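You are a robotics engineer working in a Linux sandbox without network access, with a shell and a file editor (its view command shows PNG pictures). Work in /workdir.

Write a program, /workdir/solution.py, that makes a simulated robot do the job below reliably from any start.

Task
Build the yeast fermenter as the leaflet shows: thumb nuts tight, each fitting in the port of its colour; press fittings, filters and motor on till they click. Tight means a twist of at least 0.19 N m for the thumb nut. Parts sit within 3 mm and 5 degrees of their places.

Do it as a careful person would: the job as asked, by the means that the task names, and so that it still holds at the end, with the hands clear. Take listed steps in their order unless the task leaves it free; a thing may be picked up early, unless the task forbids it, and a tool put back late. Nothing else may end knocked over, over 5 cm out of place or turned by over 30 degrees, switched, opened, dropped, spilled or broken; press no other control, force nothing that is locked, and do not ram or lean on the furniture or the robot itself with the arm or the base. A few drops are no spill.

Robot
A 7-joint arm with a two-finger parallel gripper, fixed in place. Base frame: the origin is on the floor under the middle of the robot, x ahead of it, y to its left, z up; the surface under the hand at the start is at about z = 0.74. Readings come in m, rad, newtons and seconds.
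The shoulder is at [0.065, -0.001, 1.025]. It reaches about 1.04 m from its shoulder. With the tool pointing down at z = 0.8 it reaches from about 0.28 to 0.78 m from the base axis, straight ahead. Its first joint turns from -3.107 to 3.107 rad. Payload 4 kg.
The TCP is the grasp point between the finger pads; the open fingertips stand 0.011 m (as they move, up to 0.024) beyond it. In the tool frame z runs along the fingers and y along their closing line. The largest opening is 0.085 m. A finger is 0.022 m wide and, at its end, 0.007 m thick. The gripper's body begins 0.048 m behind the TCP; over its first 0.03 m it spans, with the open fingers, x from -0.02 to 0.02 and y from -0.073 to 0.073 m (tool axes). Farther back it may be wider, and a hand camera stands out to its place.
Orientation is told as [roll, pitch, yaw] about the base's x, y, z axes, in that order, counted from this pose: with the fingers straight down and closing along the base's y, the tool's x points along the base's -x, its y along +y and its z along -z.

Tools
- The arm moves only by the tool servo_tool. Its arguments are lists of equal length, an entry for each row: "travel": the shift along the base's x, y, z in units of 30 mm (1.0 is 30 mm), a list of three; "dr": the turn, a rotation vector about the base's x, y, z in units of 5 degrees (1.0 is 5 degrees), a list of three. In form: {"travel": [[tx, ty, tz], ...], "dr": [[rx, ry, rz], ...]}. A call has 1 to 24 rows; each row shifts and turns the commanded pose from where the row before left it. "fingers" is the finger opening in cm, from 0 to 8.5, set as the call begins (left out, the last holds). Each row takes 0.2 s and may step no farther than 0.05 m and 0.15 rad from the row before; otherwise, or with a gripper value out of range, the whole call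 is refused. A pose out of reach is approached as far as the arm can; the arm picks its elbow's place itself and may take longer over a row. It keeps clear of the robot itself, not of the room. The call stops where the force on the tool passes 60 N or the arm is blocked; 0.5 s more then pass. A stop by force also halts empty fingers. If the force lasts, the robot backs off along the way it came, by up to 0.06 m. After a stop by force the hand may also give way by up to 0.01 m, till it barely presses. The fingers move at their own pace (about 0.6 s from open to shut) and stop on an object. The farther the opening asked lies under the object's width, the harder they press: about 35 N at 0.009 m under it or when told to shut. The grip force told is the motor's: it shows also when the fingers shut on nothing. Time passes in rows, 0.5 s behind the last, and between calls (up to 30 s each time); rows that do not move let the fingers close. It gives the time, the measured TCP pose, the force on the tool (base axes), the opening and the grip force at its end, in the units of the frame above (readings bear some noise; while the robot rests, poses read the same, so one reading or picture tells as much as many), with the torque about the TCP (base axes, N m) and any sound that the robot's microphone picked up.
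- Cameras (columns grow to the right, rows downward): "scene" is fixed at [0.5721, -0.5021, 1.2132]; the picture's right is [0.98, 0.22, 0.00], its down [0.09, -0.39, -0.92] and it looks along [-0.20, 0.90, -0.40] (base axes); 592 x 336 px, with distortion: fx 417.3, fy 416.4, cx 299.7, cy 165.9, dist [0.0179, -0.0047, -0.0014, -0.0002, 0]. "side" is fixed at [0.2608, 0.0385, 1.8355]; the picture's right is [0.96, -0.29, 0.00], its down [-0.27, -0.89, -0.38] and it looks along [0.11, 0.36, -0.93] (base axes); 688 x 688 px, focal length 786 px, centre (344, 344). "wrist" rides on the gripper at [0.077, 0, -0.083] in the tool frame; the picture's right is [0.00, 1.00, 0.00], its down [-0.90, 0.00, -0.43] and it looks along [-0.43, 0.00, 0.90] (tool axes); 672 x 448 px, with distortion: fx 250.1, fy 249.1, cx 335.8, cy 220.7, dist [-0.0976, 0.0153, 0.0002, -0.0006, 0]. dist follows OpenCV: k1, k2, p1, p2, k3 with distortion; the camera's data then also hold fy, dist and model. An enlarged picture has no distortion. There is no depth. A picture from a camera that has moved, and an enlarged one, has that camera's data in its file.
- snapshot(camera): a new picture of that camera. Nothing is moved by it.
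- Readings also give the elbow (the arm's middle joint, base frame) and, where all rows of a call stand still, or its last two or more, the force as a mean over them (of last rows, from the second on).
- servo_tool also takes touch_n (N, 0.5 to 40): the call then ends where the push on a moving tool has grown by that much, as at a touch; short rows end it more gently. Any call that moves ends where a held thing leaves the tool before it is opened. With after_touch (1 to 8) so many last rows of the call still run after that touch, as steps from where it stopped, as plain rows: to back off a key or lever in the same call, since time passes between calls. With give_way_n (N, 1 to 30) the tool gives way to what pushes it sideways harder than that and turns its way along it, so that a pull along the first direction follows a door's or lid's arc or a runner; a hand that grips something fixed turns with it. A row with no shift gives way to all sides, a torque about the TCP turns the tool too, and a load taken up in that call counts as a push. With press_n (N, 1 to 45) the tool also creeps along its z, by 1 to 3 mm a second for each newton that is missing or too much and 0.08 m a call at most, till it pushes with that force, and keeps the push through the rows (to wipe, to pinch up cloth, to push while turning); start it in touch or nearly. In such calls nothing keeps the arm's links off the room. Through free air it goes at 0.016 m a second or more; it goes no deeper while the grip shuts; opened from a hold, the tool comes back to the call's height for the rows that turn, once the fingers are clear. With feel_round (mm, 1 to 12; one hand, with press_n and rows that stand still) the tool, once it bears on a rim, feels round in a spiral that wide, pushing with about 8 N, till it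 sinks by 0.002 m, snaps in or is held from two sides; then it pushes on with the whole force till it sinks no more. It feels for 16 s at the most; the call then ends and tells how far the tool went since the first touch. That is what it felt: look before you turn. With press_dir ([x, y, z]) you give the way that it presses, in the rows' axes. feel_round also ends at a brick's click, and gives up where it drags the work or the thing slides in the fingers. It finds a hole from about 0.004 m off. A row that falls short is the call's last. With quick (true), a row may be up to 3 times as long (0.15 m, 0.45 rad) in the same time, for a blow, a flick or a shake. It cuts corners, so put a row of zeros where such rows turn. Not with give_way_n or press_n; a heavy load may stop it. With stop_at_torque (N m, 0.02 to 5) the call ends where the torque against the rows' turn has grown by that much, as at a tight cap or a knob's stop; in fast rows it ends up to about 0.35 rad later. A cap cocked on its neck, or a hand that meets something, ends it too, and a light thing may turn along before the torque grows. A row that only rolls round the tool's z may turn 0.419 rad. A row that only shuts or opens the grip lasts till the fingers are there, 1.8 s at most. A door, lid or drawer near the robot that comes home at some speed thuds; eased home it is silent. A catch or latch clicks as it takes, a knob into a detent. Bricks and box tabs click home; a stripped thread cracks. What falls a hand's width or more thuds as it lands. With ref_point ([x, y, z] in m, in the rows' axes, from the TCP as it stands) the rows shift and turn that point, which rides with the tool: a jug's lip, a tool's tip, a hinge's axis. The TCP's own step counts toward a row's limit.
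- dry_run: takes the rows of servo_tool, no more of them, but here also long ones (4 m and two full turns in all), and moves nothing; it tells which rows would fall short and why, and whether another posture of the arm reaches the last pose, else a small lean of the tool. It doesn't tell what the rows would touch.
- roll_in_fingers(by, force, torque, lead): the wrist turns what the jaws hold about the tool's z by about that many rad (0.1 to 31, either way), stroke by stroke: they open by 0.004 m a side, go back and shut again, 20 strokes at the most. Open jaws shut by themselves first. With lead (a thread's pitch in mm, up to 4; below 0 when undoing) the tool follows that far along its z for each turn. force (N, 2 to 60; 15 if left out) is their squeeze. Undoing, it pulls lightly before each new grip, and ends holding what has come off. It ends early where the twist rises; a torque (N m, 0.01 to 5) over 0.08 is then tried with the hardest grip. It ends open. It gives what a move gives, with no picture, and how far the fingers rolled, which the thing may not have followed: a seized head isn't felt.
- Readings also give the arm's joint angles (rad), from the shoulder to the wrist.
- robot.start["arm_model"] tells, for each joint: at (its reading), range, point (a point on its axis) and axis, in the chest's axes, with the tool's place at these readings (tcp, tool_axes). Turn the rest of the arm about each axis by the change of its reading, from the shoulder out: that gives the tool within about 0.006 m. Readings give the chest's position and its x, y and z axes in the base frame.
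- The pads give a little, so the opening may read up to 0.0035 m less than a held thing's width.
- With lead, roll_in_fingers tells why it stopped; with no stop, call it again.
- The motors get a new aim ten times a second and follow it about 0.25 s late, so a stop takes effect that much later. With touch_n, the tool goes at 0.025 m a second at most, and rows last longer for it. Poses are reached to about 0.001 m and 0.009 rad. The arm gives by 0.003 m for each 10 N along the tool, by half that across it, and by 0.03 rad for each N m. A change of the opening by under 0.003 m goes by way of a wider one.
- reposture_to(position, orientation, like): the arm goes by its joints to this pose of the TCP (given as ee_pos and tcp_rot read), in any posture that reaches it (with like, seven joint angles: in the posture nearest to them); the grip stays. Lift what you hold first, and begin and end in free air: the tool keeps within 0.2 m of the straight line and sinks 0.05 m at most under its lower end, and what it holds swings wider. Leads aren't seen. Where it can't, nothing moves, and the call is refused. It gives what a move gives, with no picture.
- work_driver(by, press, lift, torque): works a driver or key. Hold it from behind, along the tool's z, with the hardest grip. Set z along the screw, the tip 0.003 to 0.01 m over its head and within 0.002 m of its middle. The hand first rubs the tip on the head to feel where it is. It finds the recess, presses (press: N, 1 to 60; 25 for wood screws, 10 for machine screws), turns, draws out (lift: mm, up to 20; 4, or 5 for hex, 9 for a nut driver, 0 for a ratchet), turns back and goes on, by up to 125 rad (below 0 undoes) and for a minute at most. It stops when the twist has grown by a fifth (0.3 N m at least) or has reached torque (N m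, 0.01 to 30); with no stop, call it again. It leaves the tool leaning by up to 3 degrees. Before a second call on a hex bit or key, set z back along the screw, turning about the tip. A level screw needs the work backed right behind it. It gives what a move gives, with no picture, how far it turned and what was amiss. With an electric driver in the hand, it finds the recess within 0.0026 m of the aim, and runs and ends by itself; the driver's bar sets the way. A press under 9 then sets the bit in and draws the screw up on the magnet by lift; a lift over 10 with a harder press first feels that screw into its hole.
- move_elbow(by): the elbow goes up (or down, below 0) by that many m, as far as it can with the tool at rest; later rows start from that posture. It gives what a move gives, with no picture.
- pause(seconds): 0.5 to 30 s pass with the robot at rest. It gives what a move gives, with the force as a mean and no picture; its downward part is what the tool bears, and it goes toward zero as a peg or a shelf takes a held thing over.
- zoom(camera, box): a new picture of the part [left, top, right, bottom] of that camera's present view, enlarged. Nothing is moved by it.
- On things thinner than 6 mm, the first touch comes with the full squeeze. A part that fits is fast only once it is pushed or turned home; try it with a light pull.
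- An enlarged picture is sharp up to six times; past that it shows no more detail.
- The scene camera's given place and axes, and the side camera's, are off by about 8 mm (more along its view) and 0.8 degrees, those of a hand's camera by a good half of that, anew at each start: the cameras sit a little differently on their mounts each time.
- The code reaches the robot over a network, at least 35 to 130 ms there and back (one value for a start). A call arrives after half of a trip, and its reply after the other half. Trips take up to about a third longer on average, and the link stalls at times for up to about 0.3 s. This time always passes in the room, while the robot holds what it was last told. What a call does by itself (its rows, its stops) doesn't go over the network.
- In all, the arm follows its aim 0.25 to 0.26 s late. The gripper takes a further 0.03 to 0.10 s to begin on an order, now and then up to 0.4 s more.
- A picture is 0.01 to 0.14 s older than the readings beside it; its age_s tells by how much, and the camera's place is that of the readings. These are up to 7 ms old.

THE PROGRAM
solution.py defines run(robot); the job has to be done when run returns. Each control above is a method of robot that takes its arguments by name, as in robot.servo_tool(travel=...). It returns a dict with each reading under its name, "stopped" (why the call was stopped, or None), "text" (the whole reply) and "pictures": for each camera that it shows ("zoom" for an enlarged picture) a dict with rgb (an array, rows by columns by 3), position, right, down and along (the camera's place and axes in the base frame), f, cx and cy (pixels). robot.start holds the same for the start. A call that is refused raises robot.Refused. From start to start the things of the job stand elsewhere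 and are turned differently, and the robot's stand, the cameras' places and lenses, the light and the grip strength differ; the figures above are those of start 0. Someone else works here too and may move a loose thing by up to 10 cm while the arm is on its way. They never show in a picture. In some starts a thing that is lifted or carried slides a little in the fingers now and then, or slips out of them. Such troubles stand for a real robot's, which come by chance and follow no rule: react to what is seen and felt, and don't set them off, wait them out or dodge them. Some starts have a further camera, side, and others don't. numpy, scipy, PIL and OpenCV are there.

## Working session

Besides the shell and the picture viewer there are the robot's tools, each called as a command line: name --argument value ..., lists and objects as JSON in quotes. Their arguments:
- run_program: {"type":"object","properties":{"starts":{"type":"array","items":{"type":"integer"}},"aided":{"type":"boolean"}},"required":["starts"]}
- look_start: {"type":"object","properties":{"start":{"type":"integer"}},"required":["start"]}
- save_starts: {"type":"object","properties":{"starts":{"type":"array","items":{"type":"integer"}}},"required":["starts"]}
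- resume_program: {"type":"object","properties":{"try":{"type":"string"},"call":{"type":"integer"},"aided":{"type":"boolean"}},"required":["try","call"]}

Start 0 reads:
time_s: 0.0
ee_pos: [0.1446, 0.4366, 1.0188]
tcp_rot: [0.0, 0.0, 0.0]
force: [0.1, 0.0, 0.4]
ft_torque: [-0.02, -0.02, 0.01]
grip_width: 0.0851
finger_force: 0.0
joint angles: [1.326, 0.351, -0.072, 1.517, 0.024, 1.274, 1.74]
elbow: [0.0999, 0.139, 1.4171]
chest position: [0.0001, -0.0003, 1.0247]
chest axes: [[1.0, -0.0002, 0.0], [0.0002, 1.0, 0.0], [0.0, 0.0, 1.0]]
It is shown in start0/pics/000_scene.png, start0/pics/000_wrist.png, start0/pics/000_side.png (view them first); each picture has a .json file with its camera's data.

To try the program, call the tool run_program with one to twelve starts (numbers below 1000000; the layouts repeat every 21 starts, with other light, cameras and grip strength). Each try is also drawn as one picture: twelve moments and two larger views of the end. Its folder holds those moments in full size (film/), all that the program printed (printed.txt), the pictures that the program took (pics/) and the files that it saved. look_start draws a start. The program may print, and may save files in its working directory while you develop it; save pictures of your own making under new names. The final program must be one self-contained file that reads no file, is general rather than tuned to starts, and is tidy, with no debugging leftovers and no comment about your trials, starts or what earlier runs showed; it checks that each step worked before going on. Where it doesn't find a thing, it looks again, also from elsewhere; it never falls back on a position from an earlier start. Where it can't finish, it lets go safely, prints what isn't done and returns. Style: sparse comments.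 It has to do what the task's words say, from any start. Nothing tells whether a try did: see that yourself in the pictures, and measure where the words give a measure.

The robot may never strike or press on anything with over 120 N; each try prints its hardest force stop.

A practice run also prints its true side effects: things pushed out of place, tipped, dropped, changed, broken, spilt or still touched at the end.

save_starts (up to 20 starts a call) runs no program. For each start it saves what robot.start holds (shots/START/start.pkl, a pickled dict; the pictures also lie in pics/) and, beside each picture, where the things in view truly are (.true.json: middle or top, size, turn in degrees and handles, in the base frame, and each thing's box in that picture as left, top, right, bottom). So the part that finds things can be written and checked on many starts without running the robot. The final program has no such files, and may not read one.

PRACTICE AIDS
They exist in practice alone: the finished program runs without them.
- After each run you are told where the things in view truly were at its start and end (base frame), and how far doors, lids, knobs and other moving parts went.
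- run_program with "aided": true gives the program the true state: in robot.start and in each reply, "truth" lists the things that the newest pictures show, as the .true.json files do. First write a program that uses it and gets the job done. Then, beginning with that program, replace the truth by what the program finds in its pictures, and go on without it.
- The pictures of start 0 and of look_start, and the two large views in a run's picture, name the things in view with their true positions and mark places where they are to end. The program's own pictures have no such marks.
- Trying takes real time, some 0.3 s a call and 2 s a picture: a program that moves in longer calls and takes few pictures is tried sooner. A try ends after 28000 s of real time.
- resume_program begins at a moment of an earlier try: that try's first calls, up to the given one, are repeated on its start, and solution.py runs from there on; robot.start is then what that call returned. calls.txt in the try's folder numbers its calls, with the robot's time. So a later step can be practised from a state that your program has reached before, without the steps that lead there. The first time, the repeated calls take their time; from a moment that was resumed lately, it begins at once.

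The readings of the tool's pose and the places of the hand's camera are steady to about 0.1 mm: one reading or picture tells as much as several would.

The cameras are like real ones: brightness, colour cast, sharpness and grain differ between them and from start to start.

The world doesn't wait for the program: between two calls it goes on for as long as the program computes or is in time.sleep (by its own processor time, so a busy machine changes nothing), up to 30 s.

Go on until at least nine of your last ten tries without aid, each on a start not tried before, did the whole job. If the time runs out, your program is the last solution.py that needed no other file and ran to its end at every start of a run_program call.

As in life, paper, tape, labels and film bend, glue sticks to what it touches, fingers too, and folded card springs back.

```bash
cd /workdir; ls -laR . | head -50; for f in start0/pics/*.json; do echo $f; cat $f; echo; done; nproc; python3 -c "import cv2, scipy, numpy; print(cv2.__version__, scipy.__version__, numpy.__version__)"
```

```text
.:
total 16
drwxr-xr-x  4 agent agent 4096 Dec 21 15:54 .
drwxr-xr-x 22 root  root  4096 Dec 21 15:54 ..
drwxr-xr-x  2 agent agent 4096 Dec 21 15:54 pics
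drwxr-xr-x  3 agent agent 4096 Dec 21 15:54 start0

./pics:
total 8
drwxr-xr-x 2 agent agent 4096 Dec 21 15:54 .
drwxr-xr-x 4 agent agent 4096 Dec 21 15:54 ..

./start0:
total 12
drwxr-xr-x 3 agent agent 4096 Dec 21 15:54 .
drwxr-xr-x 4 agent agent 4096 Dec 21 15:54 ..
drwxr-xr-x 2 agent agent 4096 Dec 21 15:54 pics

./start0/pics:
total 1388
drwxr-xr-x 2 agent agent   4096 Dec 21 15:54 .
drwxr-xr-x 3 agent agent   4096 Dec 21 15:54 ..
-rw-r--r-- 1 agent agent    278 Jan  1  1970 000_scene.json
-rw-r--r-- 1 agent agent 286280 Jan  1  1970 000_scene.png
-rw-r--r-- 1 agent agent    197 Jan  1  1970 000_side.json
-rw-r--r-- 1 agent agent 673267 Jan  1  1970 000_side.png
-rw-r--r-- 1 agent agent    273 Jan  1  1970 000_wrist.json
-rw-r--r-- 1 agent agent 437433 Jan  1  1970 000_wrist.png
start0/pics/000_scene.json
{"position": [0.5721, -0.5021, 1.2132], "right": [0.9759, 0.2183, 0.0], "down": [0.0863, -0.3858, -0.9185], "along": [-0.2005, 0.8964, -0.3953], "f": 417.3, "cx": 299.7, "cy": 165.9, "fy": 416.4, "dist": [0.0179, -0.0047, -0.0014, -0.0002, 0], "model": "radial", "age_s": 0.078}
start0/pics/000_side.json
{"position": [0.2608, 0.0385, 1.8355], "right": [0.9576, -0.288, 0.0], "down": [-0.2665, -0.8862, -0.3789], "along": [0.1091, 0.3628, -0.9254], "f": 785.9, "cx": 344.0, "cy": 344.0, "age_s": 0.107}
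start0/pics/000_wrist.json
{"position": [0.0671, 0.4371, 1.1027], "right": [-0.0011, 1.0, 0.0005], "down": [0.9023, 0.0008, 0.4309], "along": [0.4309, 0.001, -0.9023], "f": 250.1, "cx": 335.8, "cy": 220.7, "fy": 249.1, "dist": [-0.0976, 0.0153, 0.0002, -0.0006, 0], "model": "radial", "age_s": 0.075}
2
4.12.0 1.16.1 2.3.5
```

View /workdir/start0/pics/000_scene.png

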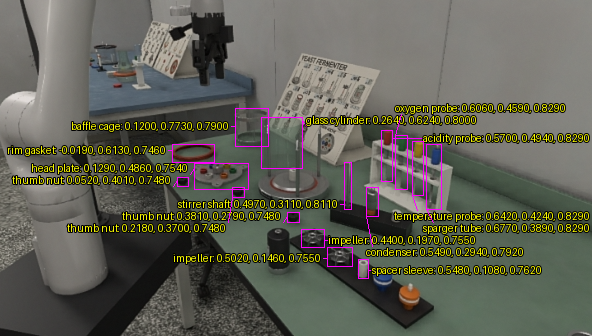

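View /workdir/start0/pics/000_wrist.png

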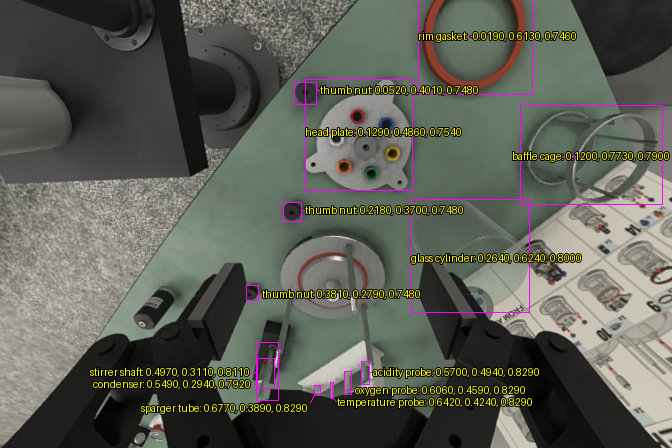

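View /workdir/start0/pics/000_side.png

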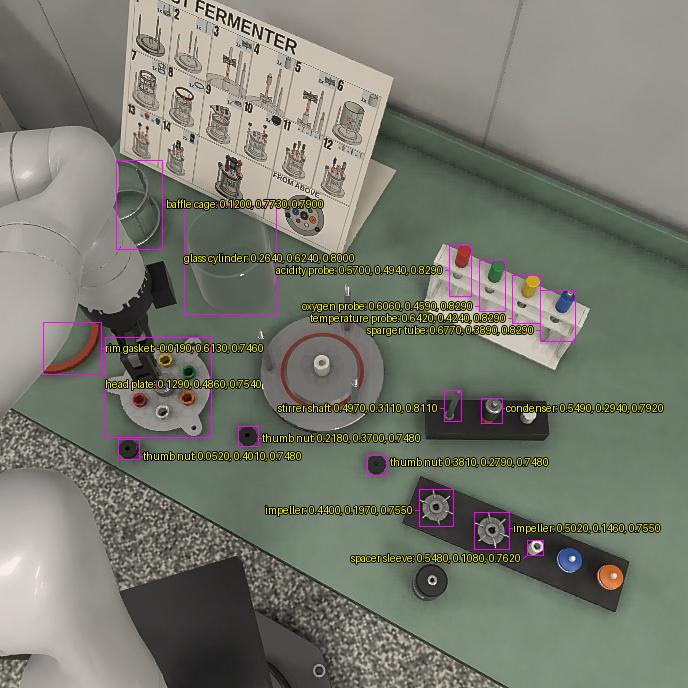

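save_starts --starts '[0,1,2,3,4,5,6,7,8,9,10,11,12,13,14,15,16,17,18,19]'

```text
shots/0: start.pkl, pics/000_scene.true.json, pics/000_wrist.true.json, pics/000_side.true.json
shots/1: start.pkl, pics/000_scene.true.json, pics/000_wrist.true.json, pics/000_side.true.json
shots/2: start.pkl, pics/000_scene.true.json, pics/000_wrist.true.json, pics/000_side.true.json
shots/3: start.pkl, pics/000_scene.true.json, pics/000_wrist.true.json, pics/000_side.true.json
shots/4: start.pkl, pics/000_scene.true.json, pics/000_wrist.true.json, pics/000_side.true.json
shots/5: start.pkl, pics/000_scene.true.json, pics/000_wrist.true.json, pics/000_side.true.json
shots/6: start.pkl, pics/000_scene.true.json, pics/000_wrist.true.json, pics/000_side.true.json
shots/7: start.pkl, pics/000_scene.true.json, pics/000_wrist.true.json, pics/000_side.true.json
shots/8: start.pkl, pics/000_scene.true.json, pics/000_wrist.true.json, pics/000_side.true.json
shots/9: start.pkl, pics/000_scene.true.json, pics/000_wrist.true.json, pics/000_side.true.json
shots/10: start.pkl, pics/000_scene.true.json, pics/000_wrist.true.json, pics/000_side.true.json
shots/11: start.pkl, pics/000_scene.true.json, pics/000_wrist.true.json, pics/000_side.true.json
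shots/12: start.pkl, pics/000_scene.true.json, pics/000_wrist.true.json, pics/000_side.true.json
shots/13: start.pkl, pics/000_scene.true.json, pics/000_wrist.true.json, pics/000_side.true.json
shots/14: start.pkl, pics/000_scene.true.json, pics/000_wrist.true.json, pics/000_side.true.json
shots/15: start.pkl, pics/000_scene.true.json, pics/000_wrist.true.json, pics/000_side.true.json
shots/16: start.pkl, pics/000_scene.true.json, pics/000_wrist.true.json, pics/000_side.true.json
shots/17: start.pkl, pics/000_scene.true.json, pics/000_wrist.true.json, pics/000_side.true.json
shots/18: start.pkl, pics/000_scene.true.json, pics/000_wrist.true.json, pics/000_side.true.json
shots/19: start.pkl, pics/000_scene.true.json, pics/000_wrist.true.json, pics/000_side.true.json
```

```bash
cd /workdir; ls -R shots | head -30; ls pics | head; 
```

```text
shots:
0
1
10
11
12
13
14
15
16
17
18
19
2
3
4
5
6
7
8
9

shots/0:
pics
start.pkl

shots/0/pics:
000_scene.json
000_scene.png
000_scene.true.json
```

```bash
cd /workdir; cat shots/0/pics/000_side.true.json; echo; cat shots/0/pics/000_scene.true.json; echo; python3 -c "
import pickle
s=pickle.load(open('shots/0/start.pkl','rb'))
for k,v in s.items():
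    if k=='pictures':
        for c,p in v.items(): print(c,{a:(b if a!='rgb' else b.shape) for a,b in p.items()})
    else: print(k,v)
"
```

```text
{"time_s": 0.0, "things": [{"name": "stirrer shaft", "centre": [0.497, 0.311, 0.811], "size": [0.014, 0.014, 0.135], "yaw": -17.0, "tilt": 0, "foot_top_z": [0.744, 0.879], "box": [444, 390, 461, 421]}, {"name": "impeller", "centre": [0.44, 0.197, 0.755], "size": [0.048, 0.042, 0.014], "yaw": -40.0, "tilt": 0, "foot_top_z": [0.748, 0.762], "box": [419, 489, 453, 526]}, {"name": "impeller", "centre": [0.502, 0.146, 0.755], "size": [0.048, 0.042, 0.014], "yaw": -40.0, "tilt": 0, "foot_top_z": [0.748, 0.762], "box": [474, 512, 509, 549]}, {"name": "spacer sleeve", "centre": [0.548, 0.108, 0.762], "size": [0.016, 0.016, 0.028], "yaw": -40.0, "tilt": 0, "foot_top_z": [0.748, 0.776], "box": [527, 540, 543, 555]}, {"name": "glass cylinder", "centre": [0.264, 0.624, 0.8], "size": [0.12, 0.12, 0.12], "yaw": 78.0, "tilt": 0, "foot_top_z": [0.74, 0.86], "box": [184, 205, 276, 314]}, {"name": "baffle cage", "centre": [0.12, 0.773, 0.79], "size": [0.109, 0.109, 0.1], "yaw": -152.0, "tilt": 0, "foot_top_z": [0.74, 0.84], "box": [116, 160, 162, 249]}, {"name": "rim gasket", "centre": [-0.019, 0.613, 0.746], "size": [0.129, 0.129, 0.012], "yaw": 8.0, "tilt": 0, "foot_top_z": [0.74, 0.752], "box": [43, 322, 101, 374]}, {"name": "head plate", "centre": [0.129, 0.486, 0.754], "size": [0.164, 0.155, 0.028], "yaw": -45.0, "tilt": 0, "foot_top_z": [0.74, 0.768], "box": [105, 337, 211, 437]}, {"name": "thumb nut", "centre": [0.381, 0.279, 0.748], "size": [0.026, 0.026, 0.017], "yaw": 121.0, "tilt": 0, "foot_top_z": [0.74, 0.757], "box": [367, 455, 386, 475]}, {"name": "thumb nut", "centre": [0.218, 0.37, 0.748], "size": [0.026, 0.026, 0.017], "yaw":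 -42.0, "tilt": 0, "foot_top_z": [0.74, 0.757], "box": [238, 426, 258, 446]}, {"name": "thumb nut", "centre": [0.052, 0.401, 0.748], "size": [0.026, 0.026, 0.017], "yaw": -41.0, "tilt": 0, "foot_top_z": [0.74, 0.757], "box": [118, 439, 139, 459]}, {"name": "acidity probe", "centre": [0.57, 0.494, 0.829], "size": [0.018, 0.018, 0.134], "yaw": -44.0, "tilt": 0, "foot_top_z": [0.762, 0.896], "box": [449, 245, 471, 296]}, {"name": "oxygen probe", "centre": [0.606, 0.459, 0.829], "size": [0.018, 0.018, 0.134], "yaw": -44.0, "tilt": 0, "foot_top_z": [0.762, 0.896], "box": [479, 260, 505, 311]}, {"name": "temperature probe", "centre": [0.642, 0.424, 0.829], "size": [0.018, 0.018, 0.134], "yaw": -44.0, "tilt": 0, "foot_top_z": [0.762, 0.896], "box": [512, 275, 540, 323]}, {"name": "sparger tube", "centre": [0.677, 0.389, 0.829], "size": [0.018, 0.018, 0.154], "yaw": -44.0, "tilt": 0, "foot_top_z": [0.752, 0.906], "box": [540, 290, 575, 341]}, {"name": "condenser", "centre": [0.549, 0.294, 0.792], "size": [0.022, 0.022, 0.084], "yaw": -17.0, "tilt": 0, "foot_top_z": [0.75, 0.834], "box": [481, 398, 502, 423]}]}
{"time_s": 0.0, "things": [{"name": "stirrer shaft", "centre": [0.497, 0.311, 0.811], "size": [0.014, 0.014, 0.135], "yaw": -17.0, "tilt": 0, "foot_top_z": [0.744, 0.879], "box": [344, 162, 351, 209]}, {"name": "impeller", "centre": [0.44, 0.197, 0.755], "size": [0.048, 0.042, 0.014], "yaw": -40.0, "tilt": 0, "foot_top_z": [0.748, 0.762], "box": [301, 229, 324, 247]}, {"name": "impeller", "centre": [0.502, 0.146, 0.755], "size": [0.048, 0.042, 0.014], "yaw": -40.0, "tilt": 0, "foot_top_z": [0.748, 0.762], "box": [327, 247, 352, 266]}, {"name": "spacer sleeve", "centre": [0.548, 0.108, 0.762], "size": [0.016, 0.016, 0.028], "yaw": -40.0, "tilt": 0, "foot_top_z": [0.748, 0.776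], "box": [358, 259, 368, 278]}, {"name": "glass cylinder", "centre": [0.264, 0.624, 0.8], "size": [0.12, 0.12, 0.12], "yaw": 78.0, "tilt": 0, "foot_top_z": [0.74, 0.86], "box": [261, 117, 302, 168]}, {"name": "baffle cage", "centre": [0.12, 0.773, 0.79], "size": [0.109, 0.109, 0.1], "yaw": -152.0, "tilt": 0, "foot_top_z": [0.74, 0.84], "box": [235, 108, 268, 146]}, {"name": "rim gasket", "centre": [-0.019, 0.613, 0.746], "size": [0.129, 0.129, 0.012], "yaw": 8.0, "tilt": 0, "foot_top_z": [0.74, 0.752], "box": [172, 144, 214, 162]}, {"name": "head plate", "centre": [0.129, 0.486, 0.754], "size": [0.164, 0.155, 0.028], "yaw": -45.0, "tilt": 0, "foot_top_z": [0.74, 0.768], "box": [194, 163, 248, 189]}, {"name": "thumb nut", "centre": [0.381, 0.279, 0.748], "size": [0.026, 0.026, 0.017], "yaw": 121.0, "tilt": 0, "foot_top_z": [0.74, 0.757], "box": [287, 212, 299, 222]}, {"name": "thumb nut", "centre": [0.218, 0.37, 0.748], "size": [0.026, 0.026, 0.017], "yaw": -42.0, "tilt": 0, "foot_top_z": [0.74, 0.757], "box": [232, 187, 244, 197]}, {"name": "thumb nut", "centre": [0.052, 0.401, 0.748], "size": [0.026, 0.026, 0.017], "yaw": -41.0, "tilt": 0, "foot_top_z": [0.74, 0.757], "box": [177, 177, 188, 186]}, {"name": "acidity probe", "centre": [0.57, 0.494, 0.829], "size": [0.018, 0.018, 0.134], "yaw": -44.0, "tilt": 0, "foot_top_z": [0.762, 0.896], "box": [381, 130, 392, 181]}, {"name": "oxygen probe", "centre": [0.606, 0.459, 0.829], "size": [0.018, 0.018, 0.134], "yaw": -44.0, "tilt": 0, "foot_top_z": [0.762, 0.896], "box": [395, 135, 407, 189]}, {"name": "temperature probe", "centre": [0.642, 0.424, 0.829], "size": [0.018, 0.018, 0.134], "yaw": -44.0, "tilt": 0, "foot_top_z": [0.762, 0.896], "box": [412, 141, 423, 195]}, {"name": "sparger tube", "centre": [0.677, 0.389, 0.829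], "size": [0.018, 0.018, 0.154], "yaw": -44.0, "tilt": 0, "foot_top_z": [0.752, 0.906], "box": [426, 144, 441, 209]}, {"name": "condenser", "centre": [0.549, 0.294, 0.792], "size": [0.022, 0.022, 0.084], "yaw": -17.0, "tilt": 0, "foot_top_z": [0.75, 0.834], "box": [366, 187, 378, 216]}]}
stopped None
text time_s: 0.0
ee_pos: [0.1446, 0.4366, 1.0188]
tcp_rot: [0.0, 0.0, 0.0]
force: [0.1, 0.0, 0.4]
ft_torque: [-0.02, -0.02, 0.01]
grip_width: 0.0851
finger_force: 0.0
joint angles: [1.326, 0.351, -0.072, 1.517, 0.024, 1.274, 1.74]
elbow: [0.0999, 0.139, 1.4171]
chest position: [0.0001, -0.0003, 1.0247]
chest axes: [[1.0, -0.0002, 0.0], [0.0002, 1.0, 0.0], [0.0, 0.0, 1.0]]
time_s 0.0
ee_pos [0.1446, 0.4366, 1.0188]
tcp_rot [0.0, 0.0, 0.0]
force [0.1, 0.0, 0.4]
ft_torque [-0.02, -0.02, 0.01]
grip_width 0.0851
finger_force 0.0
joint angles [1.326, 0.351, -0.072, 1.517, 0.024, 1.274, 1.74]
elbow [0.0999, 0.139, 1.4171]
chest position [0.0001, -0.0003, 1.0247]
chest axes [[1.0, -0.0002, 0.0], [0.0002, 1.0, 0.0], [0.0, 0.0, 1.0]]
scene {'position': array([ 0.5721, -0.5021,  1.2132]), 'right': array([0.9759, 0.2183, 0.    ]), 'down': array([ 0.0863, -0.3858, -0.9185]), 'along': array([-0.2005,  0.8964, -0.3953]), 'f': 417.3, 'cx': 299.7, 'cy': 165.9, 'fy': 416.4, 'dist': array([ 0.0179, -0.0047, -0.0014, -0.0002,  0.    ]), 'model': 'radial', 'age_s': 0.078, 'rgb': (336, 592, 3)}
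wrist {'position': array([0.0671, 0.4371, 1.1027]), 'right': array([-1.1e-03,  1.0e+00,  5.0e-04]), 'down': array([9.023e-01, 8.000e-04, 4.309e-01]), 'along': array([ 0.4309,  0.001 , -0.9023]), 'f': 250.1, 'cx': 335.8, 'cy': 220.7, 'fy': 249.1, 'dist': array([-0.0976,  0.0153,  0.0002, -0.0006,  0.    ]), 'model': 'radial', 'age_s': 0.075, 'rgb': (448, 672, 3)}
side {'position': array([0.2608, 0.0385, 1.8355]), 'right': array([ 0.9576, -0.288 ,  0.    ]), 'down': array([-0.2665, -0.8862, -0.3789]), 'along': array([ 0.1091,  0.3628, -0.9254]), 'f': 785.9, 'cx': 344.0, 'cy': 344.0, 'age_s': 0.107, 'rgb': (688, 688, 3)}
arm_model {'at': [1.3268, 0.35168, -0.07086, 1.51617, 0.02531, 1.27426, 1.74079], 'range': [[-3.05433, 3.05433], [-2.19911, 2.19911], [-3.05433, 3.05433], [0.03491, 2.53073], [-3.05433, 3.05433], [-2.04204, 2.04204], [-3.05433, 3.05433]], 'point': [[0.06, 0.0, -0.1284], [0.0652, -0.0013, 0.0], [0.0889, 0.0675, 0.1975], [0.1001, 0.1389, 0.3952], [0.1276, 0.3365, 0.3345], [0.1446, 0.4364, 0.3036], [0.1444, 0.4365, 0.1361]], 'axis': [[0.0, 0.0, 1.0], [-0.9704, 0.2416, 0.0], [-0.0832, -0.3343, -0.9388], [-0.984, 0.1766, 0.0244], [-0.162, -0.9426, 0.2919], [-0.9856, 0.1694, 0.0002], [0.0001, -0.0004, 1.0]], 'slides': [False, False, False, False, False, False, False], 'tcp': [0.1444, 0.4366, -0.0059], 'tool_axes': [[-1.0, 0.0003, 0.0001], [0.0003, 1.0, 0.0004], [-0.0001, 0.0004, -1.0]]}
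```

save_starts --starts '[20,21,22,23,24,25,26,27,28,29,30,31,32,33,34,35,36,37,38,39]'

```text
shots/20: start.pkl, pics/000_scene.true.json, pics/000_wrist.true.json, pics/000_side.true.json
shots/21: start.pkl, pics/000_scene.true.json, pics/000_wrist.true.json, pics/000_side.true.json
shots/22: start.pkl, pics/000_scene.true.json, pics/000_wrist.true.json, pics/000_side.true.json
shots/23: start.pkl, pics/000_scene.true.json, pics/000_wrist.true.json, pics/000_side.true.json
shots/24: start.pkl, pics/000_scene.true.json, pics/000_wrist.true.json, pics/000_side.true.json
shots/25: start.pkl, pics/000_scene.true.json, pics/000_wrist.true.json, pics/000_side.true.json
shots/26: start.pkl, pics/000_scene.true.json, pics/000_wrist.true.json, pics/000_side.true.json
shots/27: start.pkl, pics/000_scene.true.json, pics/000_wrist.true.json, pics/000_side.true.json
shots/28: start.pkl, pics/000_scene.true.json, pics/000_wrist.true.json, pics/000_side.true.json
shots/29: start.pkl, pics/000_scene.true.json, pics/000_wrist.true.json, pics/000_side.true.json
shots/30: start.pkl, pics/000_scene.true.json, pics/000_wrist.true.json, pics/000_side.true.json
shots/31: start.pkl, pics/000_scene.true.json, pics/000_wrist.true.json, pics/000_side.true.json
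shots/32: start.pkl, pics/000_scene.true.json, pics/000_wrist.true.json, pics/000_side.true.json
shots/33: start.pkl, pics/000_scene.true.json, pics/000_wrist.true.json, pics/000_side.true.json
shots/34: start.pkl, pics/000_scene.true.json, pics/000_wrist.true.json, pics/000_side.true.json
shots/35: start.pkl, pics/000_scene.true.json, pics/000_wrist.true.json, pics/000_side.true.json
shots/36: start.pkl, pics/000_scene.true.json, pics/000_wrist.true.json, pics/000_side.true.json
shots/37: start.pkl, pics/000_scene.true.json, pics/000_wrist.true.json, pics/000_side.true.json
shots/38: start.pkl, pics/000_scene.true.json, pics/000_wrist.true.json, pics/000_side.true.json
shots/39: start.pkl, pics/000_scene.true.json, pics/000_wrist.true.json, pics/000_side.true.json
```

```bash
cd /workdir; mkdir -p dev; cat > dev/mont.py <<'E'
import sys, cv2, numpy as np
def mont(paths, cols, out, scale=1.0, labels=None):
    ims=[cv2.imread(p) if isinstance(p,str) else p for p in paths]
    h=max(i.shape[0] for i in ims if i is not None); w=max(i.shape[1] for i in ims if i is not None)
    h=int(h*scale); w=int(w*scale)
    rows=(len(ims)+cols-1)//cols
    M=np.zeros((rows*h,cols*w,3),np.uint8)
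    for k,i in enumerate(ims):
        if i is None: continue
        if i.ndim==2: i=cv2.cvtColor(i,cv2.COLOR_GRAY2BGR)
        i=cv2.resize(i,None,fx=scale,fy=scale,interpolation=cv2.INTER_AREA if scale<1 else cv2.INTER_CUBIC)[:h,:w].copy()
        t=labels[k] if labels else (paths[k][-28:] if isinstance(paths[k],str) else str(k))
        cv2.putText(i,str(t),(3,14),0,0.45,(0,255,255),1)
        M[(k//cols)*h:(k//cols)*h+i.shape[0],(k%cols)*w:(k%cols)*w+i.shape[1]]=i
    cv2.imwrite(out,M)
if __name__=='__main__':
    mont(sys.argv[4:],int(sys.argv[2]),sys.argv[1],float(sys.argv[3]))
E
python3 dev/mont.py dev/m1.png 4 0.7 $(for i in 0 1 2 3 4 5 6 7 8 9 10 11; do echo shots/$i/pics/000_side.png; done)
python3 dev/mont.py dev/m2.png 3 0.7 $(for i in 12 13 14 15 16 17 18 19 20; do echo shots/$i/pics/000_side.png; done)
python3 dev/mont.py dev/m3.png 3 1 $(for i in 0 1 2 3 4 5 6 7 8 9 10 11; do echo shots/$i/pics/000_scene.png; done)
```

```text
(no output)
```

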